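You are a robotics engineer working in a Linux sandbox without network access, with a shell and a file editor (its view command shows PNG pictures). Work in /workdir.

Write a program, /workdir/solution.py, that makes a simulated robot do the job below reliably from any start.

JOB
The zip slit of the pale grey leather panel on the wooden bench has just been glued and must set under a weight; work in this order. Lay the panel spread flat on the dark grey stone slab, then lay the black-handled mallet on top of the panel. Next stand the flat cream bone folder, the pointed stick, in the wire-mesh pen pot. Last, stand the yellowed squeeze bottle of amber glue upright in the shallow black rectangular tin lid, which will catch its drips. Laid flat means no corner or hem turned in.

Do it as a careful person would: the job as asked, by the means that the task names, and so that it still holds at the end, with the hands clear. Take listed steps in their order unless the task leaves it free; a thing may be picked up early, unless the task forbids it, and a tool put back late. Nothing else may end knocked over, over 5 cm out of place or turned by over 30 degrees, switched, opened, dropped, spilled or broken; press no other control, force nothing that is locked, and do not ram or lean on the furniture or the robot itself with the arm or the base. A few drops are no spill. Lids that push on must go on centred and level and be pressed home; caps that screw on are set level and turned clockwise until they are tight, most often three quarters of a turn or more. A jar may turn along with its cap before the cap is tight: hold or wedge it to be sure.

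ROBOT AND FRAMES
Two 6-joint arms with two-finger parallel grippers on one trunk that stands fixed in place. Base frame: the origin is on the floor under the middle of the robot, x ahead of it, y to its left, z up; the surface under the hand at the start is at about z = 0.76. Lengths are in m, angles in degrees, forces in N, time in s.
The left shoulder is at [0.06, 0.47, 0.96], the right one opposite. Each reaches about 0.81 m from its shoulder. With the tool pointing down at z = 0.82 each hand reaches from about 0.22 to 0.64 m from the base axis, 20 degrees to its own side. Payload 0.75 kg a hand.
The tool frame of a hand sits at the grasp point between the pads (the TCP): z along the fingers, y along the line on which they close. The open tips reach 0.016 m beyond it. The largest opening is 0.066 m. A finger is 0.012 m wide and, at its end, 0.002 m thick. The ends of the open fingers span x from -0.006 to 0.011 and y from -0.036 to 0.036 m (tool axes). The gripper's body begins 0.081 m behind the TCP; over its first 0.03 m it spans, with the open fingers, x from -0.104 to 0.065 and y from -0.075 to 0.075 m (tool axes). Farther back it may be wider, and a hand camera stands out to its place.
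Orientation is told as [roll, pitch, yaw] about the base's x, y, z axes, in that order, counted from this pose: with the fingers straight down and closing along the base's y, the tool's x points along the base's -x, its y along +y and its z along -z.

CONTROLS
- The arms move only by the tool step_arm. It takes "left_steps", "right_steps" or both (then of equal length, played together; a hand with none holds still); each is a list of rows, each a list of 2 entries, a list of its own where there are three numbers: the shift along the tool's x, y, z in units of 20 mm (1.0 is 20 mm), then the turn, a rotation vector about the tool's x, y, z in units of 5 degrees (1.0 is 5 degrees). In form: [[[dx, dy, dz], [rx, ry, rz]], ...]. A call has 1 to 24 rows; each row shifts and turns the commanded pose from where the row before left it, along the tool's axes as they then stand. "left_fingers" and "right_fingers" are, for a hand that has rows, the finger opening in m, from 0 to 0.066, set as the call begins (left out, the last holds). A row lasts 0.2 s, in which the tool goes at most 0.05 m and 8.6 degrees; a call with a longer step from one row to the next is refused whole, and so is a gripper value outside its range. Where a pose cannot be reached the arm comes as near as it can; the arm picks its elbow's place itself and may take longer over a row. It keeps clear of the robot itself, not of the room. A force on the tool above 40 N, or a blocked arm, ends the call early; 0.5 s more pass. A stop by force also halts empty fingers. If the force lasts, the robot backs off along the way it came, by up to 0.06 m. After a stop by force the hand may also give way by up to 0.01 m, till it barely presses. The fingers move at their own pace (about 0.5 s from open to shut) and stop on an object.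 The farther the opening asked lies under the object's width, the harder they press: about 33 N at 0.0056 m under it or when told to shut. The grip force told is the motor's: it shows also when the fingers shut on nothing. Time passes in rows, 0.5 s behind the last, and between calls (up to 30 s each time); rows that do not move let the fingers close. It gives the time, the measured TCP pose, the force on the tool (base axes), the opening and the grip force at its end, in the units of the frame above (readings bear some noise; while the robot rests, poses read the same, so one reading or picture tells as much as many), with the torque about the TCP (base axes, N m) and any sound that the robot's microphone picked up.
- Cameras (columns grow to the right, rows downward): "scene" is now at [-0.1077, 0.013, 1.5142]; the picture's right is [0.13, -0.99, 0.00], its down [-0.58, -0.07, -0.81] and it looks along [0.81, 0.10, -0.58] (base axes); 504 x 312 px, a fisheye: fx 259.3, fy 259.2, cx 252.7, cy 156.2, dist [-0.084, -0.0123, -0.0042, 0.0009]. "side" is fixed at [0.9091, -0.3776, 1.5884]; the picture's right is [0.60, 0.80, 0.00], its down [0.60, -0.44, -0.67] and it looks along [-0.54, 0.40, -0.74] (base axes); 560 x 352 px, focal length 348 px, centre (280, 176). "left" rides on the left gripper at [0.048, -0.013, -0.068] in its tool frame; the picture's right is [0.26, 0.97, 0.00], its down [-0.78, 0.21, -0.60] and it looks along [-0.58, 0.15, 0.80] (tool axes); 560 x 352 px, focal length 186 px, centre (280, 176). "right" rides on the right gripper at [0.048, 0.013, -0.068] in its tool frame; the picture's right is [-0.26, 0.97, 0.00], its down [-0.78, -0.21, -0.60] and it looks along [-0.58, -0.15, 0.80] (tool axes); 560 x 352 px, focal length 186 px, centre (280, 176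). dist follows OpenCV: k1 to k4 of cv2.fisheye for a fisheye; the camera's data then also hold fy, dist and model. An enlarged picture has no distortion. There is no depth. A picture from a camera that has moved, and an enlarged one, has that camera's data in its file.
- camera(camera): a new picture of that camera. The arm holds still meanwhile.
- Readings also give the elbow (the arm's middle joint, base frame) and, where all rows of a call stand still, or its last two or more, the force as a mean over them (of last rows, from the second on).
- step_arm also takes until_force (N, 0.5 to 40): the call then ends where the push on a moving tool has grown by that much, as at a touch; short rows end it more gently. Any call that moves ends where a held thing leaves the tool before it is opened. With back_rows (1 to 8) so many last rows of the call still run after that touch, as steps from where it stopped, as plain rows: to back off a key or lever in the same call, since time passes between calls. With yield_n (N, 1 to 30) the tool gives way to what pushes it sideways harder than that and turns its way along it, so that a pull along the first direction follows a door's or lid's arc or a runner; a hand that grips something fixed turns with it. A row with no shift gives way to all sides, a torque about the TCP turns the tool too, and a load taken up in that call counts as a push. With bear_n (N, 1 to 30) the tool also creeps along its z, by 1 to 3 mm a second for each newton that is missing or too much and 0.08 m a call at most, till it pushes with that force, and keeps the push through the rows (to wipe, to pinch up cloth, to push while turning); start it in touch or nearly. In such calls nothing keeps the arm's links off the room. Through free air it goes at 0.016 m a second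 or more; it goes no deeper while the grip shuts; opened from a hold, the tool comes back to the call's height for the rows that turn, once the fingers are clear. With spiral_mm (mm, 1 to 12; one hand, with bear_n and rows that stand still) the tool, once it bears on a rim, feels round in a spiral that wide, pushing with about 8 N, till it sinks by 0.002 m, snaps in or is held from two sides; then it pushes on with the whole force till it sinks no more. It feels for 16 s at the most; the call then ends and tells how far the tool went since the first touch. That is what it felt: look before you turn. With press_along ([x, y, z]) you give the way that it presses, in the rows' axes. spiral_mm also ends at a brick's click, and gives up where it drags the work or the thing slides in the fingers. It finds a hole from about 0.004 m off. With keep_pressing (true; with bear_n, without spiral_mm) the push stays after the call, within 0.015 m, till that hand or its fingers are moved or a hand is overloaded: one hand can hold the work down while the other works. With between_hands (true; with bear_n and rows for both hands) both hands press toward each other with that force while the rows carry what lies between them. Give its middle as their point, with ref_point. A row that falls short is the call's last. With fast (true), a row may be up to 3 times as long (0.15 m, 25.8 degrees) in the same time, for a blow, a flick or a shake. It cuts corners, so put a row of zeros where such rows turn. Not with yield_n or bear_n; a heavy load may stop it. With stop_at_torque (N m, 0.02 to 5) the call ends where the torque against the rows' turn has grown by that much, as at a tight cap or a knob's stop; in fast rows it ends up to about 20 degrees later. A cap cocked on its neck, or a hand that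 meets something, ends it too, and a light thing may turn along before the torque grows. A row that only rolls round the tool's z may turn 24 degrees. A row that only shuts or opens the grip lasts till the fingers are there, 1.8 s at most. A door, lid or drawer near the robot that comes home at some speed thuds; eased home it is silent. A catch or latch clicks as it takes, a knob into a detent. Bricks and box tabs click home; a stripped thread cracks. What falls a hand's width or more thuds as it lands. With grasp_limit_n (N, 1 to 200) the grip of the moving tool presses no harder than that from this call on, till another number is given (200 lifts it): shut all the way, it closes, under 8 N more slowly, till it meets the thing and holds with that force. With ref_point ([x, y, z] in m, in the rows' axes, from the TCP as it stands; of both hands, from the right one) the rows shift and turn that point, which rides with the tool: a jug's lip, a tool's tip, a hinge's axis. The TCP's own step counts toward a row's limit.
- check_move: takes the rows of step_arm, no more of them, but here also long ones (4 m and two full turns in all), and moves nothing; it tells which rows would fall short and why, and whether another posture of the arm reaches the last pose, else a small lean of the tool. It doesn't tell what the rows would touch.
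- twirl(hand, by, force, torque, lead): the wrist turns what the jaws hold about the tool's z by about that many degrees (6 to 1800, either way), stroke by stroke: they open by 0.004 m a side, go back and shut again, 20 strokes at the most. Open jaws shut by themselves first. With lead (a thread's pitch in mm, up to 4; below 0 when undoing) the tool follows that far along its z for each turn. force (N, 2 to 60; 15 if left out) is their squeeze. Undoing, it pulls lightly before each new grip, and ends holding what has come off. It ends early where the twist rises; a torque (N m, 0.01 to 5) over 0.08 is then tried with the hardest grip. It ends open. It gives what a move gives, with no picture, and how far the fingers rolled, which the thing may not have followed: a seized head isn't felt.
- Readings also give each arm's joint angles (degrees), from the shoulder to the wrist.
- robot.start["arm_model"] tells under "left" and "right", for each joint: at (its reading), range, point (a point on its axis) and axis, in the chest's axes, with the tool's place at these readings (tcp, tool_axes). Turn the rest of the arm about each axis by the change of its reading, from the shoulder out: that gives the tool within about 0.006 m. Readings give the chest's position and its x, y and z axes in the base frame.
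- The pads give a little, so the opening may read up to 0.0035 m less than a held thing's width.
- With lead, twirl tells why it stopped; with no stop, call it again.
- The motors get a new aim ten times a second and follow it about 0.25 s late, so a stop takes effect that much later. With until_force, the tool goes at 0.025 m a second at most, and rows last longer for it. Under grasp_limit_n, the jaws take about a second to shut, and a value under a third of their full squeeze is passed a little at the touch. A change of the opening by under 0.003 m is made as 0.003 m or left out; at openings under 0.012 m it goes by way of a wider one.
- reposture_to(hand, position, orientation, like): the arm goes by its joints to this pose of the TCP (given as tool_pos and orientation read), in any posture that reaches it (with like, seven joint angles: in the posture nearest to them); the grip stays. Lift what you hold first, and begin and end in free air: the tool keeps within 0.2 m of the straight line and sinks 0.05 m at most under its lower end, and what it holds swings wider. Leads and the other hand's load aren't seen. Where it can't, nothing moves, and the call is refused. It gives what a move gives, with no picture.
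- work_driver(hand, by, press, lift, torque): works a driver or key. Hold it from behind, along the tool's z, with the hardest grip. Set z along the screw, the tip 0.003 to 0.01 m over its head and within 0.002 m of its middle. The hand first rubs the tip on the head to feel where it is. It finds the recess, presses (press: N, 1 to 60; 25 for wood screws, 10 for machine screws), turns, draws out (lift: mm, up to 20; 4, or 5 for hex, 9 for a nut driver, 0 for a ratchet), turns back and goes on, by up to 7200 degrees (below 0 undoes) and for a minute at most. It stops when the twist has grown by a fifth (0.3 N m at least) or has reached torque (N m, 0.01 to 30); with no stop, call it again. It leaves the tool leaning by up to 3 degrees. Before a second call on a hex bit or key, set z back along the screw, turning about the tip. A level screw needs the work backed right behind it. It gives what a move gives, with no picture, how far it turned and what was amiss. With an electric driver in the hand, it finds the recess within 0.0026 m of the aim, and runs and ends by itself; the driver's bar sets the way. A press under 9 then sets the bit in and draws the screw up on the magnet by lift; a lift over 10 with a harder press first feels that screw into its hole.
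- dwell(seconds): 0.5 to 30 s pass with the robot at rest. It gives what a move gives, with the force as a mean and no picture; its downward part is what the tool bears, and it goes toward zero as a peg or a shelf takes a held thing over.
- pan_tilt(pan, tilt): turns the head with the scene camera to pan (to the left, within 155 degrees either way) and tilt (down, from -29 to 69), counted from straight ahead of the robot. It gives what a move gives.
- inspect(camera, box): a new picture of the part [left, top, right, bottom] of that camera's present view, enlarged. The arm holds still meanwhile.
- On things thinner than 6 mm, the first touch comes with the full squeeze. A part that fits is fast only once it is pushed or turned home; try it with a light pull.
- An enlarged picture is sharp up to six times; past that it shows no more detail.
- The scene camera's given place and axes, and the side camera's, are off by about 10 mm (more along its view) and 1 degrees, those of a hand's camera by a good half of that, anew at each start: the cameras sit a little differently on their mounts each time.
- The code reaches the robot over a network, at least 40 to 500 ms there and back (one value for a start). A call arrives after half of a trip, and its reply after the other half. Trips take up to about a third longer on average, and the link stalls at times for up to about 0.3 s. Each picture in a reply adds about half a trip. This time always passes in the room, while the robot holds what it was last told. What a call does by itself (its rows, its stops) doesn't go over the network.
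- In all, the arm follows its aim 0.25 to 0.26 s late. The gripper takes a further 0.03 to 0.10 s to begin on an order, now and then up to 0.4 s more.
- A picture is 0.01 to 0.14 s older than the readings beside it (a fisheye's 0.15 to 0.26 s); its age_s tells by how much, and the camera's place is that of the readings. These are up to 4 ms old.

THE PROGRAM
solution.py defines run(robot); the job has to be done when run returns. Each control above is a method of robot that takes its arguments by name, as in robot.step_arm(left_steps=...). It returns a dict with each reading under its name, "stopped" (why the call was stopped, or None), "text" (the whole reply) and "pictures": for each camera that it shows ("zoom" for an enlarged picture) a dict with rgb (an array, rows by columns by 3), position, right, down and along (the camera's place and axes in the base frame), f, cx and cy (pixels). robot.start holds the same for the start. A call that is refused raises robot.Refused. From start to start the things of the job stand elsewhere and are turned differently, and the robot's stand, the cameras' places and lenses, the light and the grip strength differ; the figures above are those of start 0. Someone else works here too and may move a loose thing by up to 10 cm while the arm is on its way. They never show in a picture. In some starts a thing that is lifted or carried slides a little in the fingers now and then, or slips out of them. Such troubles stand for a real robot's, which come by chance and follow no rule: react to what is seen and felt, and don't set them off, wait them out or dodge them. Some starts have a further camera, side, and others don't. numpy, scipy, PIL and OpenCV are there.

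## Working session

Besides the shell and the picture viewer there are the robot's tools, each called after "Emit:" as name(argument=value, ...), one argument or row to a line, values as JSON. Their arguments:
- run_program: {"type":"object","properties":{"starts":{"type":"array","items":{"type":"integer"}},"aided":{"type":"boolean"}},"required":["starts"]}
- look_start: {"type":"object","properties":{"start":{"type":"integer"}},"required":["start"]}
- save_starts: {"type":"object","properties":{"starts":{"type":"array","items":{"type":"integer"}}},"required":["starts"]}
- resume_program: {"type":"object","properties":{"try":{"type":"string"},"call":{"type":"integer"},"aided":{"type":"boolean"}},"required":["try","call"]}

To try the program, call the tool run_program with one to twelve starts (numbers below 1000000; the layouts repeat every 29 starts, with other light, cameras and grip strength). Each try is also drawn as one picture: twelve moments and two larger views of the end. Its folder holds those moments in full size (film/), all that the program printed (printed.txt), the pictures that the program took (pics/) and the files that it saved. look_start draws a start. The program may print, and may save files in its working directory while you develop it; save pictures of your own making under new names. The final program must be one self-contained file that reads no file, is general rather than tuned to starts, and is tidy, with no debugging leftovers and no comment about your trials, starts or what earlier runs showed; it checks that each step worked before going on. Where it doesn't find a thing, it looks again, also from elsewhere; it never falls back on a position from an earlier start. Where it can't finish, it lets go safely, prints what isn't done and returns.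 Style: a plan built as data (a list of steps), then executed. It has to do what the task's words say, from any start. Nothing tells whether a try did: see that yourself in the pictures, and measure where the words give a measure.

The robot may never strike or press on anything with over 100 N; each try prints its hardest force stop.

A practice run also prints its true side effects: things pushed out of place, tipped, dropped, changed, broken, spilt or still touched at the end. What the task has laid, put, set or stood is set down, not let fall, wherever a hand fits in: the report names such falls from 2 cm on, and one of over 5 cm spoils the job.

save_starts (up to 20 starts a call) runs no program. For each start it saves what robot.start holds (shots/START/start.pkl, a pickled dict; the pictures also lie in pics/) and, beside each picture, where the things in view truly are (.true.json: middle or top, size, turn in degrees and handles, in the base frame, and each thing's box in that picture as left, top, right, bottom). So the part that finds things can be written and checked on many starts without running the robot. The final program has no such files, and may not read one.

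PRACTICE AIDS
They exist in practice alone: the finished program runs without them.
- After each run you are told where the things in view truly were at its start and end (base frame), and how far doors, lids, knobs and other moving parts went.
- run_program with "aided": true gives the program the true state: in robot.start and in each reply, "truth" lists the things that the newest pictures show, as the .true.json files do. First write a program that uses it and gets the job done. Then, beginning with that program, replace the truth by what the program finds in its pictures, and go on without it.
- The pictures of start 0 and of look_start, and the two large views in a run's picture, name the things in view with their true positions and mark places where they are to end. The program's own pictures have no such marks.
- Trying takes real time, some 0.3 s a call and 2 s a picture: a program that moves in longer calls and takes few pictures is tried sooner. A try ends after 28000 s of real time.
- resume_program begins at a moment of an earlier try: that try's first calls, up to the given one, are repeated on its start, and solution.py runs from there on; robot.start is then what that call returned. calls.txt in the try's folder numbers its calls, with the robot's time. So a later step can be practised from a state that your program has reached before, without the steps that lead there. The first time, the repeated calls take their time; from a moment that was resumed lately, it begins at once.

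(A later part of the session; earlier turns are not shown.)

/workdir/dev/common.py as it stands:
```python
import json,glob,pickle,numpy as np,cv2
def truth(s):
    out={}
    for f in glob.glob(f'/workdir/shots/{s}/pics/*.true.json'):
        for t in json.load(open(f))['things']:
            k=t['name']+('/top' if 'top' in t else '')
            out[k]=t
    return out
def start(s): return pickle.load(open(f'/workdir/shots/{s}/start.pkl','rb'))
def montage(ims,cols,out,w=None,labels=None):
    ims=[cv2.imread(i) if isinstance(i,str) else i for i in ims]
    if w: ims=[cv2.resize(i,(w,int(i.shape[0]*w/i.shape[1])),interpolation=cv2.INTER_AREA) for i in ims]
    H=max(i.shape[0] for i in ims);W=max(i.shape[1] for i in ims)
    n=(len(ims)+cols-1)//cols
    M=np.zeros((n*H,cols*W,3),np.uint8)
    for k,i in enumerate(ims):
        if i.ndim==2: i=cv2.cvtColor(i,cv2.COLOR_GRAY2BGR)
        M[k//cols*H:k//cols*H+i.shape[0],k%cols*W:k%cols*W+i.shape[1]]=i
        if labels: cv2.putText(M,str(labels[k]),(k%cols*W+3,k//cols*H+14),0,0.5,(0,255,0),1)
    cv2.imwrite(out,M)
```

Emit:
run_program(
  starts=[0,6,8,16,18,19,20,22,23,24,26,27],
  aided=true,
)

```text
start 0: the program ran to its end; ended at 327 s after 314 calls; force stops 6, the hardest at 40 N; side effects: none; picture: runs/030_start0/film.png
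truly, at the start (base frame, m): bag panel in work middle [0.28, -0.117, 0.761], its own corners [[0.191, -0.034, 0.761], [0.222, -0.223, 0.762], [0.353, -0.202, 0.761], [0.322, -0.013, 0.761]], 100% lying open; granite slab top [0.301, 0.117, 0.789], turned -86.0 degrees; two-faced mallet middle [0.694, 0.076, 0.772], turned 67.0 degrees; blunt bone folder middle [0.251, 0.302, 0.763], turned -138.0 degrees; pen pot top [0.446, 0.379, 0.764], turned 83.0 degrees; used glue bottle middle [0.645, 0.251, 0.819], turned 134.0 degrees; ink pad lid top [0.535, -0.123, 0.764], turned -34.0 degrees; pen pot middle [0.446, 0.379, 0.809], turned 83.0 degrees; nozzle cap of the used glue bottle middle [0.645, 0.251, 0.898], turned 134.0 degrees; granite slab middle [0.301, 0.117, 0.775], turned -86.0 degrees; pad of work tickets middle [0.63, 0.385, 0.763], turned -84.0 degrees; pencil middle [0.58, 0.56, 0.764], turned -80.0 degrees; rubber stamp middle [0.67, 0.56, 0.799], turned -85.0 degrees; lift-off lid of the ink pad middle [0.535, -0.123, 0.765], turned -34.0 degrees; ink pad middle [0.754, 0.56, 0.767], turned -90.0 degrees
truly, at the end (base frame, m): bag panel in work middle [0.303, 0.123, 0.791], its own corners [[0.228, 0.218, 0.791], [0.23, 0.026, 0.791], [0.363, 0.029, 0.791], [0.358, 0.221, 0.791]], 100% lying open; granite slab top [0.301, 0.117, 0.789], turned -86.0 degrees; two-faced mallet middle [0.694, 0.076, 0.772], turned 67.0 degrees; blunt bone folder middle [0.251, 0.302, 0.763], turned -138.0 degrees; pen pot top [0.446, 0.379, 0.764], turned 83.0 degrees; used glue bottle middle [0.645, 0.251, 0.819], turned 134.0 degrees; ink pad lid top [0.535, -0.123, 0.764], turned -34.0 degrees; lid of the glue pot middle [0.36, -0.65, 0.818], turned -90.0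 degrees; glue brush middle [0.335, -0.576, 0.765], turned -87.0 degrees; glue pot middle [0.36, -0.65, 0.791], turned -90.0 degrees; nozzle cap of the new glue bottle middle [0.5, -0.65, 0.898], turned -70.0 degrees; pen pot middle [0.446, 0.379, 0.809], turned 83.0 degrees; steel star stamp middle [0.33, -0.719, 0.767], turned -90.0 degrees; new glue bottle middle [0.5, -0.65, 0.819], turned -70.0 degrees; crepe rubber block middle [0.54, -0.57, 0.769], turned -70.0 degrees; pencil middle [0.58, 0.56, 0.764], turned -80.0 degrees
While trying to bring the panel onto the slab: the panel is not in the left hand.
While trying to bring the panel onto the slab: the panel is not in the left hand.
While trying to bring the panel onto the slab: the panel is not in the left hand.
While trying to bring the panel onto the slab: the panel is not in the left hand.
While trying to bring the panel onto the slab: the panel is not in the left hand.
While trying to bring the panel onto the slab: the panel is not in the left hand.
While trying to bring the panel onto the slab: the panel is not in the left hand.
Not done: bring the panel onto the slab; spread the panel flat on the slab; lay the mallet on the panel; stand the bone folder in the pen pot; stand the glue bottle in the tin lid.

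start 6: the program ran to its end; ended at 257 s after 286 calls; force stops 7, the hardest at 40 N; side effects: none; picture: runs/030_start6/film.png
truly, at the start (base frame, m): bag panel in work middle [0.28, -0.217, 0.761], its own corners [[0.191, -0.134, 0.761], [0.222, -0.323, 0.762], [0.353, -0.302, 0.761], [0.322, -0.113, 0.761]], 100% lying open; granite slab top [0.35, 0.03, 0.789], turned -90.0 degrees; two-faced mallet middle [0.557, -0.223, 0.772], turned -10.0 degrees; blunt bone folder middle [0.242, 0.221, 0.763], turned -126.0 degrees; pen pot top [0.409, 0.304, 0.764], turned 48.0 degrees; used glue bottle middle [0.611, 0.035, 0.819], turned -136.0 degrees; ink pad lid top [0.404, -0.212, 0.764], turned 94.0 degrees; pen pot middle [0.409, 0.304, 0.809], turned 48.0 degrees; granite slab middle [0.35, 0.03, 0.775], turned -90.0 degrees; nozzle cap of the used glue bottle middle [0.611, 0.035, 0.898], turned -136.0 degrees; lift-off lid of the ink pad middle [0.404, -0.212, 0.765], turned 94.0 degrees; pad of work tickets middle [0.63, 0.285, 0.763], turned -84.0 degrees; pencil middle [0.58, 0.46, 0.764], turned -80.0 degrees; rubber stamp middle [0.67, 0.46, 0.799], turned -85.0 degrees
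truly, at the end (base frame, m): bag panel in work middle [0.362, 0.018, 0.791], its own corners [[0.293, 0.116, 0.791], [0.286, -0.076, 0.791], [0.418, -0.079, 0.791], [0.421, 0.112, 0.791]], 100% lying open; granite slab top [0.35, 0.03, 0.789], turned -90.0 degrees; two-faced mallet middle [0.557, -0.223, 0.772], turned -10.0 degrees; blunt bone folder middle [0.242, 0.221, 0.763], turned -126.0 degrees; pen pot top [0.409, 0.304, 0.764], turned 48.0 degrees; used glue bottle middle [0.611, 0.035, 0.819], turned -136.0 degrees; ink pad lid top [0.404, -0.212, 0.764], turned 94.0 degrees; glue brush middle [0.335, -0.676, 0.765], turned -87.0 degrees; pen pot middle [0.409, 0.304, 0.809], turned 48.0 degrees; lid of the glue pot middle [0.36, -0.75, 0.818], turned -90.0 degrees; glue pot middle [0.36, -0.75, 0.791], turned -90.0 degrees; nozzle cap of the new glue bottle middle [0.5, -0.75, 0.898], turned -70.0 degrees; new glue bottle middle [0.5, -0.75, 0.819], turned -70.0 degrees; steel star stamp middle [0.33, -0.819, 0.767], turned -90.0 degrees; lift-off lid of the ink pad middle [0.404, -0.212, 0.765], turned 94.0 degrees; pencil middle [0.58, 0.46, 0.764], turned -80.0 degrees
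While trying to bring the panel onto the slab: the panel is not in the right hand.
While trying to bring the panel onto the slab: the panel is not in the right hand.
While trying to bring the panel onto the slab: the panel is not in the right hand.
While trying to bring the panel onto the slab: the panel is not in the right hand.
While trying to bring the panel onto the slab: the panel is not in the right hand.
While trying to bring the panel onto the slab: the panel is not in the right hand.
While trying to bring the panel onto the slab: the panel is not in the right hand.
Not done: bring the panel onto the slab; spread the panel flat on the slab; lay the mallet on the panel; stand the bone folder in the pen pot; stand the glue bottle in the tin lid.

start 8: the program ran to its end; ended at 240 s after 290 calls; force stops 7, the hardest at 48 N; side effects: none; picture: runs/030_start8/film.png
truly, at the start (base frame, m): bag panel in work middle [0.33, -0.317, 0.761], its own corners [[0.241, -0.234, 0.761], [0.272, -0.423, 0.762], [0.403, -0.402, 0.761], [0.372, -0.213, 0.761]], 100% lying open; granite slab top [0.349, -0.057, 0.789], turned -55.0 degrees; two-faced mallet middle [0.744, -0.24, 0.772], turned 42.0 degrees; blunt bone folder middle [0.357, 0.139, 0.763], turned 4.0 degrees; pen pot top [0.547, 0.128, 0.764], turned -98.0 degrees; used glue bottle middle [0.683, 0.004, 0.819], turned 128.0 degrees; ink pad lid top [0.465, -0.33, 0.764], turned -90.0 degrees; granite slab middle [0.349, -0.057, 0.775], turned -55.0 degrees; pen pot middle [0.547, 0.128, 0.809], turned -98.0 degrees; nozzle cap of the used glue bottle middle [0.683, 0.004, 0.898], turned 128.0 degrees; lift-off lid of the ink pad middle [0.465, -0.33, 0.765], turned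 -90.0 degrees; pad of work tickets middle [0.68, 0.185, 0.763], turned -84.0 degrees
truly, at the end (base frame, m): bag panel in work middle [0.349, -0.056, 0.791], its own corners [[0.234, -0.02, 0.791], [0.343, -0.177, 0.791], [0.451, -0.101, 0.791], [0.34, 0.055, 0.791]], 100% lying open; granite slab top [0.349, -0.057, 0.789], turned -55.0 degrees; two-faced mallet middle [0.744, -0.24, 0.772], turned 42.0 degrees; blunt bone folder middle [0.357, 0.139, 0.763], turned 4.0 degrees; pen pot top [0.547, 0.128, 0.764], turned -98.0 degrees; used glue bottle middle [0.683, 0.004, 0.819], turned 128.0 degrees; ink pad lid top [0.465, -0.33, 0.764], turned -90.0 degrees; lift-off lid of the ink pad middle [0.465, -0.33, 0.765], turned -90.0 degrees; glue brush middle [0.385, -0.776, 0.765], turned -87.0 degrees; lid of the glue pot middle [0.41, -0.85, 0.818], turned -90.0 degrees
While trying to bring the panel onto the slab: the panel is not in the right hand.
While trying to bring the panel onto the slab: the panel is not in the right hand.
While trying to bring the panel onto the slab: the panel is not in the right hand.
While trying to bring the panel onto the slab: the panel is not in the right hand.
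While trying to bring the panel onto the slab: the panel is not in the right hand.
While trying to bring the panel onto the slab: the panel is not in the right hand.
While trying to bring the panel onto the slab: the panel is not in the right hand.
Not done: bring the panel onto the slab; spread the panel flat on the slab; lay the mallet on the panel; stand the bone folder in the pen pot; stand the glue bottle in the tin lid.

start 16: the program ran to its end; ended at 337 s after 346 calls; force stops 7, the hardest at 40 N; side effects: none; picture: runs/030_start16/film.png
truly, at the start (base frame, m): bag panel in work middle [0.28, -0.317, 0.761], its own corners [[0.191, -0.234, 0.761], [0.222, -0.423, 0.762], [0.353, -0.402, 0.761], [0.322, -0.213, 0.761]], 100% lying open; granite slab top [0.318, -0.079, 0.789], turned 180.0 degrees; two-faced mallet middle [0.591, -0.186, 0.772], turned 130.0 degrees; blunt bone folder middle [0.28, 0.096, 0.763], turned 30.0 degrees; pen pot top [0.41, 0.23, 0.764], turned 178.0 degrees; used glue bottle middle [0.476, 0.086, 0.819], turned 109.0 degrees; ink pad lid top [0.415, -0.33, 0.764], turned -90.0 degrees; nozzle cap of the used glue bottle middle [0.476, 0.086, 0.898], turned 109.0 degrees; granite slab middle [0.318, -0.079, 0.775], turned 180.0 degrees; lift-off lid of the ink pad middle [0.415, -0.33, 0.765], turned -90.0 degrees; pen pot middle [0.41, 0.23, 0.809], turned 178.0 degrees
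truly, at the end (base frame, m): bag panel in work middle [0.319, -0.083, 0.791], its own corners [[0.252, 0.017, 0.791], [0.238, -0.174, 0.791], [0.37, -0.183, 0.791], [0.382, 0.009, 0.791]], 100% lying open; granite slab top [0.318, -0.079, 0.789], turned 180.0 degrees; two-faced mallet middle [0.591, -0.186, 0.772], turned 130.0 degrees; blunt bone folder middle [0.28, 0.096, 0.763], turned 30.0 degrees; pen pot top [0.41, 0.23, 0.764], turned 178.0 degrees; used glue bottle middle [0.476, 0.086, 0.819], turned 109.0 degrees; ink pad lid top [0.415, -0.33, 0.764], turned -90.0 degrees; lift-off lid of the ink pad middle [0.415, -0.33, 0.765], turned -90.0 degrees; glue brush middle [0.335, -0.776, 0.765], turned -87.0 degrees; pen pot middle [0.41, 0.23, 0.809], turned 178.0 degrees; lid of the glue pot middle [0.36, -0.85, 0.818], turned -90.0 degrees
truly, parts that move: drying fan vanes turns from 0 (shut) to 180 (open) degrees: 0 at the start, 0 to 0 on the way, 0 at the end
While trying to bring the panel onto the slab: the panel is not in the right hand.
While trying to bring the panel onto the slab: the panel is not in the right hand.
While trying to bring the panel onto the slab: the panel is not in the right hand.
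While trying to bring the panel onto the slab: the panel is not in the right hand.
While trying to bring the panel onto the slab: the panel is not in the right hand.
While trying to bring the panel onto the slab: the panel is not in the right hand.
While trying to bring the panel onto the slab: the panel is not in the right hand.
Not done: bring the panel onto the slab; spread the panel flat on the slab; lay the mallet on the panel; stand the bone folder in the pen pot; stand the glue bottle in the tin lid.

start 18: the program ran to its end; ended at 371 s after 322 calls; force stops 7, the hardest at 40 N; side effects: none; picture: runs/030_start18/film.png
truly, at the start (base frame, m): bag panel in work middle [0.33, -0.267, 0.761], its own corners [[0.241, -0.184, 0.761], [0.272, -0.373, 0.762], [0.403, -0.352, 0.761], [0.372, -0.163, 0.761]], 100% lying open; granite slab top [0.361, 0.001, 0.789], turned 13.0 degrees; two-faced mallet middle [0.675, -0.25, 0.772], turned 82.0 degrees; blunt bone folder middle [0.336, 0.291, 0.763], turned 174.0 degrees; pen pot top [0.559, 0.216, 0.764], turned 54.0 degrees; used glue bottle middle [0.581, 0.069, 0.819], turned 66.0 degrees; ink pad lid top [0.465, -0.28, 0.764], turned -90.0 degrees; granite slab middle [0.361, 0.001, 0.775], turned 13.0 degrees; nozzle cap of the used glue bottle middle [0.581, 0.069, 0.898], turned 66.0 degrees; lift-off lid of the ink pad middle [0.465, -0.28, 0.765], turned -90.0 degrees; pen pot middle [0.559, 0.216, 0.809], turned 54.0 degrees; pad of work tickets middle [0.68, 0.235, 0.763], turned -84.0 degrees
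truly, at the end (base frame, m): bag panel in work middle [0.368, -0.014, 0.791], its own corners [[0.271, 0.057, 0.791], [0.325, -0.128, 0.791], [0.451, -0.089, 0.791], [0.394, 0.094, 0.791]], 100% lying open; granite slab top [0.361, 0.001, 0.789], turned 13.0 degrees; two-faced mallet middle [0.675, -0.25, 0.772], turned 82.0 degrees; blunt bone folder middle [0.336, 0.291, 0.763], turned 174.0 degrees; pen pot top [0.559, 0.216, 0.764], turned 54.0 degrees; used glue bottle middle [0.581, 0.069, 0.819], turned 66.0 degrees; ink pad lid top [0.465, -0.28, 0.764], turned -90.0 degrees; glue brush middle [0.385, -0.726, 0.765], turned -87.0 degrees; lid of the glue pot middle [0.41, -0.8, 0.818], turned -90.0 degrees; lift-off lid of the ink pad middle [0.465, -0.28, 0.765], turned -90.0 degrees; glue pot middle [0.41, -0.8, 0.791], turned -90.0 degrees
While trying to bring the panel onto the slab: the panel is not in the right hand.
While trying to bring the panel onto the slab: the panel is not in the right hand.
While trying to bring the panel onto the slab: the panel is not in the right hand.
While trying to bring the panel onto the slab: the panel is not in the right hand.
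While trying to bring the panel onto the slab: the panel is not in the right hand.
While trying to bring the panel onto the slab: the panel is not in the right hand.
While trying to bring the panel onto the slab: the panel is not in the right hand.
Not done: bring the panel onto the slab; spread the panel flat on the slab; lay the mallet on the panel; stand the bone folder in the pen pot; stand the glue bottle in the tin lid.

start 19: the program ran to its end; ended at 359 s after 317 calls; force stops 7, the hardest at 50 N; side effects: none; picture: runs/030_start19/film.png
truly, at the start (base frame, m): bag panel in work middle [0.33, -0.317, 0.761], its own corners [[0.241, -0.234, 0.761], [0.272, -0.423, 0.762], [0.403, -0.402, 0.761], [0.372, -0.213, 0.761]], 100% lying open; granite slab top [0.324, -0.1, 0.789], turned 3.0 degrees; two-faced mallet middle [0.75, -0.316, 0.772], turned 70.0 degrees; blunt bone folder middle [0.425, 0.185, 0.763], turned 176.0 degrees; pen pot top [0.441, 0.085, 0.764], turned 113.0 degrees; used glue bottle middle [0.606, -0.036, 0.819], turned -171.0 degrees; ink pad lid top [0.448, -0.32, 0.764], turned 87.0 degrees; pen pot middle [0.441, 0.085, 0.809], turned 113.0 degrees; granite slab middle [0.324, -0.1, 0.775], turned 3.0 degrees; nozzle cap of the used glue bottle middle [0.606, -0.036, 0.898], turned -171.0 degrees; lift-off lid of the ink pad middle [0.448, -0.32, 0.765], turned 87.0 degrees; pad of work tickets middle [0.68, 0.185, 0.763], turned -84.0 degrees
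truly, at the end (base frame, m): bag panel in work middle [0.325, -0.1, 0.791], its own corners [[0.243, -0.011, 0.791], [0.26, -0.202, 0.791], [0.391, -0.19, 0.791], [0.372, 0.001, 0.791]], 100% lying open; granite slab top [0.324, -0.1, 0.789], turned 3.0 degrees; two-faced mallet middle [0.75, -0.316, 0.772], turned 70.0 degrees; blunt bone folder middle [0.425, 0.185, 0.763], turned 176.0 degrees; pen pot top [0.441, 0.085, 0.764], turned 113.0 degrees; used glue bottle middle [0.606, -0.036, 0.819], turned -171.0 degrees; ink pad lid top [0.448, -0.32, 0.764], turned 87.0 degrees; lift-off lid of the ink pad middle [0.448, -0.32, 0.765], turned 87.0 degrees; glue brush middle [0.385, -0.776, 0.765], turned -87.0 degrees; lid of the glue pot middle [0.41, -0.85, 0.818], turned -90.0 degrees
truly, parts that move: drying fan vanes turns from 0 (shut) to 180 (open) degrees: 0 at the start, 0 to 0 on the way, 0 at the end
While trying to bring the panel onto the slab: the panel is not in the right hand.
While trying to bring the panel onto the slab: the panel is not in the right hand.
While trying to bring the panel onto the slab: the panel is not in the right hand.
While trying to bring the panel onto the slab: the panel is not in the right hand.
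While trying to bring the panel onto the slab: the panel is not in the right hand.
While trying to bring the panel onto the slab: the panel is not in the right hand.
While trying to bring the panel onto the slab: the panel is not in the right hand.
Not done: bring the panel onto the slab; spread the panel flat on the slab; lay the mallet on the panel; stand the bone folder in the pen pot; stand the glue bottle in the tin lid.

start 20: the program ran to its end; ended at 272 s after 313 calls; force stops 7, the hardest at 46 N; side effects: none; picture: runs/030_start20/film.png
truly, at the start (base frame, m): bag panel in work middle [0.33, -0.317, 0.761], its own corners [[0.241, -0.234, 0.761], [0.272, -0.423, 0.762], [0.403, -0.402, 0.761], [0.372, -0.213, 0.761]], 100% lying open; granite slab top [0.339, -0.082, 0.789], turned -171.0 degrees; two-faced mallet middle [0.588, -0.421, 0.772], turned -4.0 degrees; blunt bone folder middle [0.377, 0.2, 0.763], turned -92.0 degrees; pen pot top [0.465, 0.116, 0.764], turned -102.0 degrees; used glue bottle middle [0.578, 0.022, 0.819], turned 142.0 degrees; ink pad lid top [0.465, -0.33, 0.764], turned -90.0 degrees; pen pot middle [0.465, 0.116, 0.809], turned -102.0 degrees; nozzle cap of the used glue bottle middle [0.578, 0.022, 0.898], turned 142.0 degrees; granite slab middle [0.339, -0.082, 0.775], turned -171.0 degrees; lift-off lid of the ink pad middle [0.465, -0.33, 0.765], turned -90.0 degrees; pad of work tickets middle [0.68, 0.185, 0.763], turned -84.0 degrees
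truly, at the end (base frame, m): bag panel in work middle [0.342, -0.075, 0.791], its own corners [[0.257, 0.01, 0.791], [0.281, -0.18, 0.791], [0.412, -0.163, 0.791], [0.385, 0.027, 0.791]], 100% lying open; granite slab top [0.339, -0.082, 0.789], turned -171.0 degrees; two-faced mallet middle [0.588, -0.421, 0.772], turned -4.0 degrees; blunt bone folder middle [0.377, 0.2, 0.763], turned -92.0 degrees; pen pot top [0.465, 0.116, 0.764], turned -102.0 degrees; used glue bottle middle [0.578, 0.022, 0.819], turned 142.0 degrees; ink pad lid top [0.465, -0.33, 0.764], turned -90.0 degrees; lift-off lid of the ink pad middle [0.465, -0.33, 0.765], turned -90.0 degrees; glue brush middle [0.385, -0.776, 0.765], turned -87.0 degrees; lid of the glue pot middle [0.41, -0.85, 0.818], turned -90.0 degrees
truly, parts that move: drying fan vanes turns from 0 (shut) to 180 (open) degrees: 0 at the start, 0 to 0 on the way, 0 at the end
While trying to bring the panel onto the slab: the panel is not in the right hand.
While trying to bring the panel onto the slab: the panel is not in the right hand.
While trying to bring the panel onto the slab: the panel is not in the right hand.
While trying to bring the panel onto the slab: the panel is not in the right hand.
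While trying to bring the panel onto the slab: the panel is not in the right hand.
While trying to bring the panel onto the slab: the panel is not in the right hand.
While trying to bring the panel onto the slab: the panel is not in the right hand.
Not done: bring the panel onto the slab; spread the panel flat on the slab; lay the mallet on the panel; stand the bone folder in the pen pot; stand the glue bottle in the tin lid.

start 22: the program ran to its end; ended at 297 s after 322 calls; force stops 6, the hardest at 40 N; side effects: none; picture: runs/030_start22/film.png
truly, at the start (base frame, m): bag panel in work middle [0.33, -0.267, 0.761], its own corners [[0.241, -0.184, 0.761], [0.272, -0.373, 0.762], [0.403, -0.352, 0.761], [0.372, -0.163, 0.761]], 100% lying open; granite slab top [0.372, -0.023, 0.789], turned -160.0 degrees; two-faced mallet middle [0.63, -0.11, 0.772], turned 144.0 degrees; blunt bone folder middle [0.315, 0.235, 0.763], turned 116.0 degrees; pen pot top [0.42, 0.235, 0.764], turned 101.0 degrees; used glue bottle middle [0.522, 0.227, 0.819], turned 170.0 degrees; ink pad lid top [0.535, -0.373, 0.764], turned -108.0 degrees; pen pot middle [0.42, 0.235, 0.809], turned 101.0 degrees; nozzle cap of the used glue bottle middle [0.522, 0.227, 0.898], turned 170.0 degrees; granite slab middle [0.372, -0.023, 0.775], turned -160.0 degrees; pad of work tickets middle [0.68, 0.235, 0.763], turned -84.0 degrees
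truly, at the end (base frame, m): bag panel in work middle [0.382, -0.03, 0.791], its own corners [[0.279, 0.032, 0.791], [0.349, -0.146, 0.791], [0.472, -0.097, 0.791], [0.399, 0.081, 0.791]], 100% lying open; granite slab top [0.372, -0.023, 0.789], turned -160.0 degrees; two-faced mallet middle [0.63, -0.11, 0.772], turned 144.0 degrees; blunt bone folder middle [0.315, 0.235, 0.763], turned 116.0 degrees; pen pot top [0.42, 0.235, 0.764], turned 101.0 degrees; used glue bottle middle [0.522, 0.227, 0.819], turned 170.0 degrees; ink pad lid top [0.535, -0.373, 0.764], turned -108.0 degrees; glue brush middle [0.385, -0.726, 0.765], turned -87.0 degrees; pen pot middle [0.42, 0.235, 0.809], turned 101.0 degrees; lid of the glue pot middle [0.41, -0.8, 0.818], turned -90.0 degrees; lift-off lid of the ink pad middle [0.535, -0.373, 0.765], turned -108.0 degrees; nozzle cap of the used glue bottle middle [0.522, 0.227, 0.898], turned 170.0 degrees; glue pot middle [0.41, -0.8, 0.791], turned -90.0 degrees
While trying to bring the panel onto the slab: the panel is not in the right hand.
While trying to bring the panel onto the slab: the panel is not in the right hand.
While trying to bring the panel onto the slab: the panel is not in the right hand.
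While trying to bring the panel onto the slab: the panel is not in the right hand.
While trying to bring the panel onto the slab: the panel is not in the right hand.
While trying to bring the panel onto the slab: the panel is not in the right hand.
While trying to bring the panel onto the slab: the panel is not in the right hand.
Not done: bring the panel onto the slab; spread the panel flat on the slab; lay the mallet on the panel; stand the bone folder in the pen pot; stand the glue bottle in the tin lid.

start 23: the program ran to its end; ended at 375 s after 325 calls; force stops 6, the hardest at 40 N; side effects: none; picture: runs/030_start23/film.png
truly, at the start (base frame, m): bag panel in work middle [0.33, -0.217, 0.761], its own corners [[0.241, -0.134, 0.761], [0.272, -0.323, 0.762], [0.403, -0.302, 0.761], [0.372, -0.113, 0.761]], 100% lying open; granite slab top [0.355, 0.033, 0.789], turned -89.0 degrees; two-faced mallet middle [0.6, -0.112, 0.772], turned 0.0 degrees; blunt bone folder middle [0.375, 0.185, 0.763], turned 170.0 degrees; pen pot top [0.409, 0.299, 0.764], turned -45.0 degrees; used glue bottle middle [0.651, 0.075, 0.819], turned -46.0 degrees; ink pad lid top [0.456, -0.294, 0.764], turned -84.0 degrees; pen pot middle [0.409, 0.299, 0.809], turned -45.0 degrees; granite slab middle [0.355, 0.033, 0.775], turned -89.0 degrees; nozzle cap of the used glue bottle middle [0.651, 0.075, 0.898], turned -46.0 degrees; pad of work tickets middle [0.68, 0.285, 0.763], turned -84.0 degrees; lift-off lid of the ink pad middle [0.456, -0.294, 0.765], turned -84.0 degrees; pencil middle [0.63, 0.46, 0.764], turned -80.0 degrees
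truly, at the end (base frame, m): bag panel in work middle [0.369, 0.0, 0.791], its own corners [[0.296, 0.095, 0.791], [0.296, -0.097, 0.79], [0.429, -0.095, 0.79], [0.424, 0.097, 0.791]], 100% lying open; granite slab top [0.355, 0.033, 0.789], turned -89.0 degrees; two-faced mallet middle [0.6, -0.112, 0.772], turned 0.0 degrees; blunt bone folder middle [0.375, 0.185, 0.763], turned 170.0 degrees; pen pot top [0.409, 0.299, 0.764], turned -45.0 degrees; used glue bottle middle [0.651, 0.075, 0.819], turned -46.0 degrees; ink pad lid top [0.456, -0.294, 0.764], turned -84.0 degrees; glue brush middle [0.385, -0.676, 0.765], turned -87.0 degrees; pen pot middle [0.409, 0.299, 0.809], turned -45.0 degrees; lid of the glue pot middle [0.41, -0.75, 0.818], turned -90.0 degrees; glue pot middle [0.41, -0.75, 0.791], turned -90.0 degrees; lift-off lid of the ink pad middle [0.456, -0.294, 0.765], turned -84.0 degrees; steel star stamp middle [0.38, -0.819, 0.767], turned -90.0 degrees
While trying to bring the panel onto the slab: the panel is not in the right hand.
While trying to bring the panel onto the slab: the panel is not in the right hand.
While trying to bring the panel onto the slab: the panel is not in the right hand.
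While trying to bring the panel onto the slab: the panel is not in the right hand.
While trying to bring the panel onto the slab: the panel is not in the right hand.
While trying to bring the panel onto the slab: the panel is not in the right hand.
While trying to bring the panel onto the slab: the panel is not in the right hand.
Not done: bring the panel onto the slab; spread the panel flat on the slab; lay the mallet on the panel; stand the bone folder in the pen pot; stand the glue bottle in the tin lid.

start 24: the program ran to its end; ended at 338 s after 330 calls; force stops 7, the hardest at 48 N; side effects: none; picture: runs/030_start24/film.png
truly, at the start (base frame, m): bag panel in work middle [0.28, -0.217, 0.761], its own corners [[0.191, -0.134, 0.761], [0.222, -0.323, 0.762], [0.353, -0.302, 0.761], [0.322, -0.113, 0.761]], 100% lying open; granite slab top [0.325, 0.004, 0.789], turned -93.0 degrees; two-faced mallet middle [0.632, -0.148, 0.772], turned 140.0 degrees; blunt bone folder middle [0.273, 0.226, 0.763], turned -106.0 degrees; pen pot top [0.476, 0.3, 0.764], turned 119.0 degrees; used glue bottle middle [0.628, 0.136, 0.819], turned 75.0 degrees; ink pad lid top [0.415, -0.23, 0.764], turned -90.0 degrees; granite slab middle [0.325, 0.004, 0.775], turned -93.0 degrees; pen pot middle [0.476, 0.3, 0.809], turned 119.0 degrees; lift-off lid of the ink pad middle [0.415, -0.23, 0.765], turned -90.0 degrees; nozzle cap of the used glue bottle middle [0.628, 0.136, 0.898], turned 75.0 degrees; pad of work tickets middle [0.63, 0.285, 0.763], turned -84.0 degrees
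truly, at the end (base frame, m): bag panel in work middle [0.335, -0.008, 0.791], its own corners [[0.274, 0.096, 0.791], [0.25, -0.094, 0.791], [0.381, -0.11, 0.791], [0.402, 0.081, 0.791]], 100% lying open; granite slab top [0.325, 0.004, 0.789], turned -93.0 degrees; two-faced mallet middle [0.632, -0.148, 0.772], turned 140.0 degrees; blunt bone folder middle [0.273, 0.226, 0.763], turned -106.0 degrees; pen pot top [0.476, 0.3, 0.764], turned 119.0 degrees; used glue bottle middle [0.628, 0.136, 0.819], turned 75.0 degrees; ink pad lid top [0.415, -0.23, 0.764], turned -90.0 degrees; glue brush middle [0.335, -0.676, 0.765], turned -87.0 degrees; lid of the glue pot middle [0.36, -0.75, 0.818], turned -90.0 degrees; glue pot middle [0.36, -0.75, 0.791], turned -90.0 degrees; nozzle cap of the new glue bottle middle [0.5, -0.75, 0.898], turned -70.0 degrees; pen pot middle [0.476, 0.3, 0.809], turned 119.0 degrees; new glue bottle middle [0.5, -0.75, 0.819], turned -70.0 degrees; lift-off lid of the ink pad middle [0.415, -0.23, 0.765], turned -90.0 degrees; steel star stamp middle [0.33, -0.819, 0.767], turned -90.0 degrees; crepe rubber block middle [0.54, -0.67, 0.769], turned -70.0 degrees
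While trying to bring the panel onto the slab: the panel is not in the right hand.
While trying to bring the panel onto the slab: the panel is not in the right hand.
While trying to bring the panel onto the slab: the panel is not in the right hand.
While trying to bring the panel onto the slab: the panel is not in the right hand.
While trying to bring the panel onto the slab: the panel is not in the right hand.
While trying to bring the panel onto the slab: the panel is not in the right hand.
While trying to bring the panel onto the slab: the panel is not in the right hand.
Not done: bring the panel onto the slab; spread the panel flat on the slab; lay the mallet on the panel; stand the bone folder in the pen pot; stand the glue bottle in the tin lid.

start 26: the program ran to its end; ended at 466 s after 379 calls; force stops 6, the hardest at 40 N; side effects: none; picture: runs/030_start26/film.png
truly, at the start (base frame, m): bag panel in work middle [0.33, -0.167, 0.761], its own corners [[0.241, -0.084, 0.761], [0.272, -0.273, 0.762], [0.403, -0.252, 0.761], [0.372, -0.063, 0.761]], 100% lying open; granite slab top [0.342, 0.081, 0.789], turned -86.0 degrees; two-faced mallet middle [0.634, -0.018, 0.772], turned 136.0 degrees; blunt bone folder middle [0.372, 0.362, 0.763], turned 59.0 degrees; pen pot top [0.559, 0.299, 0.764], turned -39.0 degrees; used glue bottle middle [0.711, 0.171, 0.819], turned 23.0 degrees; ink pad lid top [0.455, -0.219, 0.764], turned -99.0 degrees; granite slab middle [0.342, 0.081, 0.775], turned -86.0 degrees; pen pot middle [0.559, 0.299, 0.809], turned -39.0 degrees; lift-off lid of the ink pad middle [0.455, -0.219, 0.765], turned -99.0 degrees; nozzle cap of the used glue bottle middle [0.711, 0.171, 0.898], turned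 23.0 degrees
truly, at the end (base frame, m): bag panel in work middle [0.334, 0.08, 0.791], its own corners [[0.275, 0.186, 0.791], [0.247, -0.004, 0.791], [0.378, -0.023, 0.791], [0.404, 0.167, 0.791]], 100% lying open; granite slab top [0.342, 0.081, 0.789], turned -86.0 degrees; two-faced mallet middle [0.634, -0.018, 0.772], turned 136.0 degrees; blunt bone folder middle [0.372, 0.362, 0.763], turned 59.0 degrees; pen pot top [0.559, 0.299, 0.764], turned -39.0 degrees; used glue bottle middle [0.711, 0.171, 0.819], turned 23.0 degrees; ink pad lid top [0.455, -0.219, 0.764], turned -99.0 degrees; glue brush middle [0.385, -0.626, 0.765], turned -87.0 degrees; lid of the glue pot middle [0.41, -0.7, 0.818], turned -90.0 degrees; glue pot middle [0.41, -0.7, 0.791], turned -90.0 degrees; nozzle cap of the new glue bottle middle [0.55, -0.7, 0.898], turned -70.0 degrees; steel star stamp middle [0.38, -0.769, 0.767], turned -90.0 degrees; new glue bottle middle [0.55, -0.7, 0.819], turned -70.0 degrees
While trying to bring the panel onto the slab: the panel is not in the left hand.
While trying to bring the panel onto the slab: the panel is not in the left hand.
While trying to bring the panel onto the slab: the panel is not in the left hand.
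While trying to bring the panel onto the slab: the panel is not in the left hand.
While trying to bring the panel onto the slab: the panel is not in the left hand.
While trying to bring the panel onto the slab: the panel is not in the left hand.
While trying to bring the panel onto the slab: the panel is not in the left hand.
Not done: bring the panel onto the slab; spread the panel flat on the slab; lay the mallet on the panel; stand the bone folder in the pen pot; stand the glue bottle in the tin lid.

start 27: the program ran to its end; ended at 460 s after 376 calls; force stops 4, the hardest at 40 N; side effects: none; picture: runs/030_start27/film.png
truly, at the start (base frame, m): bag panel in work middle [0.33, -0.167, 0.761], its own corners [[0.241, -0.084, 0.761], [0.272, -0.273, 0.762], [0.403, -0.252, 0.761], [0.372, -0.063, 0.761]], 100% lying open; granite slab top [0.362, 0.057, 0.789], turned -92.0 degrees; two-faced mallet middle [0.724, -0.105, 0.772], turned 123.0 degrees; blunt bone folder middle [0.349, 0.333, 0.763], turned -132.0 degrees; pen pot top [0.509, 0.247, 0.764], turned 154.0 degrees; used glue bottle middle [0.657, 0.14, 0.819], turned -161.0 degrees; ink pad lid top [0.483, -0.269, 0.764], turned 167.0 degrees; granite slab middle [0.362, 0.057, 0.775], turned -92.0 degrees; lift-off lid of the ink pad middle [0.483, -0.269, 0.765], turned 167.0 degrees; pen pot middle [0.509, 0.247, 0.809], turned 154.0 degrees; nozzle cap of the used glue bottle middle [0.657, 0.14, 0.898], turned -161.0 degrees
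truly, at the end (base frame, m): bag panel in work middle [0.353, 0.056, 0.791], its own corners [[0.302, 0.166, 0.791], [0.26, -0.021, 0.791], [0.389, -0.05, 0.791], [0.429, 0.138, 0.791]], 100% lying open; granite slab top [0.362, 0.057, 0.789], turned -92.0 degrees; two-faced mallet middle [0.724, -0.105, 0.772], turned 123.0 degrees; blunt bone folder middle [0.349, 0.333, 0.763], turned -132.0 degrees; pen pot top [0.509, 0.247, 0.764], turned 154.0 degrees; used glue bottle middle [0.657, 0.14, 0.819], turned -161.0 degrees; ink pad lid top [0.483, -0.269, 0.764], turned 167.0 degrees; glue brush middle [0.385, -0.626, 0.765], turned -87.0 degrees; lid of the glue pot middle [0.41, -0.7, 0.818], turned -90.0 degrees; glue pot middle [0.41, -0.7, 0.791], turned -90.0 degrees; nozzle cap of the new glue bottle middle [0.55, -0.7, 0.898], turned -70.0 degrees; steel star stamp middle [0.38, -0.769, 0.767], turned -90.0 degrees; new glue bottle middle [0.55, -0.7, 0.819], turned -70.0 degrees; pen pot middle [0.509, 0.247, 0.809], turned 154.0 degrees; lift-off lid of the ink pad middle [0.483, -0.269, 0.765], turned 167.0 degrees
While trying to bring the panel onto the slab: the panel is not in the left hand.
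While trying to bring the panel onto the slab: the panel is not in the left hand.
While trying to bring the panel onto the slab: the panel is not in the left hand.
While trying to bring the panel onto the slab: the panel is not in the left hand.
While trying to bring the panel onto the slab: the panel is not in the left hand.
While trying to bring the panel onto the slab: the panel is not in the left hand.
While trying to bring the panel onto the slab: the panel is not in the left hand.
Not done: bring the panel onto the slab; spread the panel flat on the slab; lay the mallet on the panel; stand the bone folder in the pen pot; stand the glue bottle in the tin lid.
```

```bash
cd /workdir; cp runs/030*/*.npy dev/cal/; grep -n "" runs/030_start8/log.txt | sed -n 1,62p | cut -c1-190; cat dev/dd.py; sed -n 1,75p src/30_cam.py
```

```text
1:9 cal [ 2.  -2.7  3.4 -0.6  1.   0.9] [ 0.2 -0.3  0.3 -1.1  0.1 -0.9] [ 0.3  0.6 -0.8 -1.6  1.8 -3.8]
2:9   fit#1 slab 1  0.84 [346. -59. 760.] 35 err [-2.6 -2.   0.2] -0.1 tilt 0/0
3:9 survey d1 missing [] cpu 12
4:9 STEP bring the panel onto the slab
5:25    mv 14 r [ 288.3 -275.7  955.3] F[-8. -8. -1.] w40.0 off [ 1.5 -1.2  1.1] 1.1 e119
6:25   fit#8 panel 2  0.96 [ 319. -321.  760.] 99 err [-5.6 -3.1  0. ] 0.2 top 0.763 open 1.0 cz [761 762 761 761]
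7:27    mv 2 r [ 292.  -239.7  939.9] F[-8. -9. -1.] w40.0 off [-0.8 -0.2 -0.1] 0.4 e116
8:27   fit#9 panel 2  0.95 [ 318. -321.  760.] 99 err [-5.6 -2.9  0. ] -0.0 top 0.763 open 1.0 cz [761 762 761 761]
9:28    mv 3 r [ 294.8 -238.   830.9] F[1. 2. 6.] w40.0 off [2.  1.5 3.4] 0.6 e124
10:28   fit#10 panel 2  0.95 [ 319. -321.  760.] 100 err [-5.5 -3.1  0. ] 0.4 top 0.763 open 1.0 cz [761 762 761 761]
11:30    mv 2 r [ 292.4 -238.3  808.5] F[3. 2. 8.] w40.0 off [-0.3  0.9 -1. ] 0.3 e125
12:30   fit#11 panel 2  0.94 [ 319. -321.  760.] 99 err [-5.2 -3.3  0. ] 0.3 top 0.763 open 1.0 cz [761 762 761 761]
13:31    mv 2 r [ 292.4 -238.2  789.1] F[0. 4. 7.] w40.0 off [-0.8  1.1 -0.4] 0.1 e126
14:32    mv 2 r [ 293.8 -240.2  781.1] F[2. 3. 6.] w40.0 off [ 0.7 -0.9 -1.4] 0.2 e126
15:33    mv 2 r [ 293.2 -240.1  779. ] F[-6. -8.  7.] w40.0 off [ 0.  -0.8  0.5] 0.3 e126
16:33   fit#12 slab 2 held 0.84 [347. -59. 760.] 35 err [-2.5 -1.9  0.2] -0.2 tilt 0/0
17:40   fingers r [ 297.4 -235.2  777.2] F[ -9. -11.  22.] w38.6 -> r [ 299.1 -234.1  777.4] F[-1. -4. 20.] w2.2
18:42    mv 9 r [ 287.1 -243.9  868.5] F[  1.   0. -11.] w2.2 off [ -6.   -4.6 -11.5] 2.2 e122
19:43    mv 2 r [ 292.9 -240.1  880.1] F[ -0.   1. -10.] w2.2 off [-0.3 -0.8  0.1] 0.5 e121
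20:47    mv 14 r [358.8 -95.9 875.9] F[-11. -13.  -1.] w2.2 off [ 2.3 -1.3  3.4] 0.7 e83
21:49    mv 9 r [305.2 -21.2 842.9] F[ -9. -18.   0.] w2.2 off [ 0.1 -0.4  0.4] 0.1 e74
22:51    mv 5 r [287.5   3.9 827.4] F[ -9. -21.   1.] w2.2 off [-0.5  0.  -0.1] 0.5 e69
23:52    mv 2 r [286.9   3.9 810.1] F[2. 1. 6.] w2.2 off [-1.1  0.1 -1.4] 0.4 e70
24:53   fingers r [286.9   3.9 810.1] F[2. 1. 6.] w2.2 -> r [286.3   4.  807.4] F[3. 6. 6.] w40.3
25:54    mv 2 r [289.9   5.5 832.8] F[-2.  1. -9.] w40.3 off [1.9 1.6 0.3] 0.3 e68
26:56   fingers r [289.9   5.5 832.8] F[-2.  1. -9.] w40.3 -> r [290.4   5.9 834.2] F[ 2.  6. -7.] w4.5
27:58    mv 3 r [287.2   1.5 819.8] F[2. 4. 6.] w4.5 off [-0.8 -2.4  0.3] 0.2 e71
28:59    mv 4 r [288.9   6.1 811.9] F[ -8. -16.   3.] w4.5 off [1.  2.3 3.4] 0.3 e69
29:67    mv 4 r [284.1  -3.3 837.3] F[ 1.  1. -8.] w3.6 off [ -3.9  -7.1 -20.2] 2.5 e69
30:74    mv 22 r [ 245.6 -500.8 1043.9] F[ 2.  1. -9.] w3.6 off [-4.4 -0.8 -6.1] 3.4 e123
31:74   fit#13 slab 1  0.67 [346. -59. 760.] 35 err [-2.6 -2.1  0.3] -0.1 tilt 0/0
32:74   fit#14 panel 1  0.00 [ 326. -305.  760.] 110 err [ -16.9 -247.   -30. ] -15.4 top 0.798 open 1.0 cz [791 791 791 791]
33:74   fit#17 tin lid 1  0.79 [ 462. -334.  760.] 90 err [-2.6 -4.  -0.2] -0.0 tilt 0/0
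34:74 survey d7 missing [] cpu 1
35:80    mv 14 r [ 287.  -278.1  952.9] F[-8. -9. -2.] w39.5 off [ 0.2 -3.9 -1. ] 1.1 e120
36:80   fit#20 panel 2  0.00 [ 327. -305.  760.] 111 err [ -16.5 -246.9  -30. ] -14.6 top 0.798 open 1.0 cz [791 791 791 791]
37:81    mv 2 r [ 294.8 -239.7  940.1] F[-8. -9. -1.] w39.5 off [ 1.7 -0.4  0.1] 0.1 e115
38:81   fit#21 panel 2  0.00 [ 325. -304.  760.] 108 err [ -18.3 -246.1  -30. ] -17.1 top 0.798 open 1.0 cz [791 791 791 791]
39:82    mv 3 r [ 294.  -236.8  828.4] F[2. 2. 6.] w39.5 off [0.9 2.6 0.9] 0.7 e124
40:82   fit#22 panel 2  0.00 [ 311. -308.  760.] 107 err [ -32.2 -250.5  -30. ] -17.8 top 0.798 open 1.0 cz [791 791 791 791]
41:84    mv 2 r [ 293.5 -239.2  809. ] F[2. 2. 7.] w39.5 off [ 0.4  0.1 -0.5] 0.4 e125
42:84   fit#23 panel 2  0.00 [ 327. -308.  760.] 99 err [ -16.5 -251.1  -30. ] -26.2 top 0.798 open 1.0 cz [791 791 791 791]
43:85    mv 2 r [ 291.3 -239.2  790. ] F[1. 3. 7.] w39.5 off [-1.8  0.1  0.5] 0.5 e126
44:86    mv 2 r [ 292.1 -242.   781.4] F[-4. -3.  6.] w39.5 off [-1.1 -2.7 -1.1] 0.7 e126
45:87    mv 3 r [ 294.8 -236.3  778.6] F[-8. -6.  6.] w39.5 off [1.7 3.  0.1] 0.4 e125
46:87   fit#24 slab 2 held 0.73 [347. -59. 760.] 35 err [-2.5 -2.   0.3] -0.2 tilt 0/0
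47:90    ! stopped in row 1 (right hand): the force on the tool passed its limit at 40 N (the readings are from after the stop); the commanded pose is now the measured one
48:90   fingers r [ 296.4 -235.4  776.1] F[-13. -14.  24.] w41.2 -> r [ 297.1 -234.4  776.3] F[-3. -3.  0.] w0.0
49:92    mv 9 r [ 293.  -240.8  876.4] F[ 1. -1. -9.] w32.2 off [-0.1 -1.5 -3.6] 0.5 e121
50:93    mv 1 r [ 292.9 -239.2  879.7] F[  3.   2. -10.] w32.2 off [-0.2  0.1 -0.3] 0.2 e121
51:97    mv 18 r [ 247.3 -500.1 1046.2] F[ 2.  2. -8.] w32.2 off [-2.7 -0.1 -3.8] 1.9 e122
52:97   fit#25 slab 1  0.67 [346. -59. 760.] 35 err [-2.5 -2.1  0.3] -0.1 tilt 0/0
53:97   fit#26 panel 1  0.00 [ 326. -306.  760.] 110 err [ -16.9 -247.8  -30. ] -15.5 top 0.798 open 1.0 cz [791 791 791 791]
54:97   fit#29 tin lid 1  0.80 [ 462. -334.  760.] 90 err [-2.6 -3.9 -0.2] 0.0 tilt 0/0
55:97 survey d13 missing [] cpu 1
56:102    mv 14 r [ 290.1 -278.2  955.7] F[-8. -7. -2.] w40.3 off [ 3.1 -4.1  1.5] 1.3 e119
57:102   fit#32 panel 2  0.00 [ 328. -304.  760.] 111 err [ -15.8 -246.   -30. ] -14.0 top 0.798 open 1.0 cz [791 791 791 791]
58:104    mv 2 r [ 293.9 -240.   940.6] F[-8. -8. -1.] w40.3 off [ 0.8 -0.7  0.6] 0.3 e115
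59:104   fit#33 panel 2  0.00 [ 326. -303.  760.] 109 err [ -17.5 -245.6  -30. ] -16.3 top 0.798 open 1.0 cz [791 791 791 791]
60:105    mv 3 r [ 292.4 -235.8  828.2] F[2. 2. 6.] w40.3 off [-0.8  3.5  0.7] 0.3 e124
61:105   fit#34 panel 2  0.00 [ 317. -305.  760.] 106 err [ -25.9 -247.7  -30. ] -19.5 top 0.798 open 1.0 cz [791 791 791 791]
62:106    mv 2 r [ 293.3 -238.7  809.5] F[1. 3. 6.] w40.3 off [0.1 0.6 0. ] 0.3 e125
import sys,time,os; sys.path.insert(0,'/workdir/dev')
from common import *
for f in sorted(glob.glob('/workdir/src/*.py')): exec(compile(open(f).read(),f,'exec'))
_h=open('/workdir/dev/hooks.py').read(); exec(_h[:_h.index('_fit=fit')])
BY={t.name:t for t in THINGS}
def unpack(d):
    v=View(cv2.imdecode(d['rgb'],1),Pose(*d['pose']),d['K'][0,0],d['K'][:2,2]); v.arm_balls=d['balls']; return v
def read(f):
    d=pickle.load(open(f,'rb')); d['views']=[unpack(v) for v in d['views']]; G.truth=d['truth']
    for k in ('poses','before'):
        if k in d: d[k]={BY[n]:Pose(*p) for n,p in d[k].items()}
    for k in ('guess','tool'):
        if k in d: d[k]=Pose(*d[k])
    if 'thing' in d: d['thing']=BY[d['thing']]
    return d
def detail(v,t,P,size=400,others={},dots=True,zoom=1.15):
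    pts,n,c=t.outline(P,v.pose.p,0.003); sh=v.shows(pts)
    for o,pl in others.items():
        if o is not t: sh&=~o.hides(pl,pts,v.pose.p)
    off,cl=nearest_edges(v,pts,n,c,0.0025)
    u=v.project(pts); H,W=v.rgb.shape[:2]; uc=np.clip(u,0,[W,H]); m=(uc.min(0)+uc.max(0))/2; k=size/((uc.max(0)-uc.min(0)).max()*zoom+10)
    A=np.array([[k,0,size/2-k*m[0]],[0,k,size/2-k*m[1]]])
    im=cv2.warpAffine((255*(np.clip(v.rgb,0,255)/255)**0.8)[:,:,::-1].astype(np.uint8),A,(size,size),flags=cv2.INTER_CUBIC)
    if dots:
      for q,w,s in zip(u,cl,sh): cv2.circle(im,tuple(int(round(x*16)) for x in np.clip(A@[*q,1],-999,9999)),14,((0,255,0) if w>.4 else (0,0,255)) if s else (255,0,0),-1,cv2.LINE_AA,4)
    return im


# ---------------------------------------------------------------- cameras

def log_colours(rgb, blur):
    """Lightness, warmth and green tint of each pixel."""
    logs = np.log(cv2.GaussianBlur(rgb.astype(np.float32), (0, 0), blur) + 8)
    return logs @ np.float32([[1 / 3, 1, -0.5], [1 / 3, 0, 1], [1 / 3, -1, -0.5]])


def bare_wood(rgb):
    light, warm, tint = np.moveaxis(log_colours(rgb, 1.0), 2, 0)
    likely = (warm > 0.25) & (light > 4.0)
    if not likely.any():
        return likely
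    light0, warm0, tint0 = (np.median(v[likely]) for v in (light, warm, tint))
    return (abs(warm - warm0) < 0.3 * warm0) & (abs(tint - tint0) < 0.07) & (light > light0 - 0.6)


class View:
    """A picture with the pose of its pinhole camera and the balls that the arms then filled."""

    def __init__(self, rgb, pose, f, centre):
        self.rgb, self.pose, self.told = rgb, pose, pose
        self.K = np.array([[f, 0, centre[0]], [0, f, centre[1]], [0, 0, 1]])
        self.arm_balls = np.zeros((0, 4))
        self.colours = None

    @classmethod
    def of(cls, picture):
        axes = np.column_stack([picture["right"], picture["down"], picture["along"]])
        pose = Pose(picture["position"], Rotation.from_matrix(axes).as_matrix())
        return cls(picture["rgb"], pose, picture["f"], (picture["cx"], picture["cy"]))

    def project(self, points):
        local = (np.asarray(points) - self.pose.p) @ self.pose.R
        return local[..., :2] / np.maximum(local[..., 2:], 1e-3) * self.K[0, 0] + self.K[:2, 2]

    def rays(self, pixels):
        """Directions of these pixels in the camera's own axes."""
        flat = (np.asarray(pixels, float) - self.K[:2, 2]) / self.K[0, 0]
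        return np.concatenate([flat, np.ones_like(flat[..., :1])], axis=-1)

    def colours_at(self, points):
        """Lightness, warmth and tint, counted from those of the wood, at a table of points."""
        if self.colours is None:
            self.colours = log_colours(self.rgb, 0.7)
            wood = bare_wood(self.rgb)
            self.colours -= np.median(self.colours[wood], axis=0) if wood.any() else 0
        return cv2.remap(self.colours, np.float32(self.project(points)), None, cv2.INTER_LINEAR,
                         borderMode=cv2.BORDER_REPLICATE)

    def shows(self, points):
        """Which of the points are in the picture and not behind an arm."""
        pixels = self.project(points)
        inside = np.all((pixels > 4) & (pixels < vec(*self.rgb.shape[1::-1]) - 5), axis=1)
        middles, radii = self.arm_balls[:, :3] - self.pose.p, self.arm_balls[:, 3] + 0.002
        ways = points - self.pose.p
        ranges = np.linalg.norm(ways, axis=1)[:, None]
        along = ways / ranges @ middles.T
        pierced = np.sum(middles ** 2, axis=1) - along ** 2 < radii ** 2
        return inside & ~np.any(pierced & (along > radii) & (along < ranges + radii), axis=1)


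def hit_plane(camera, rays, z):
    ways = rays @ camera.R.T
    return camera.p + ways * (z - camera.p[2]) / ways[..., 2:]


def nudged(pose, error):
    """The pose shifted by error[:3] (mm) and turned by error[3:] (degrees) in its own axes."""
    return pose * Pose(error[:3] / 1000, rot_about(error[3:]))


class Grid:
```

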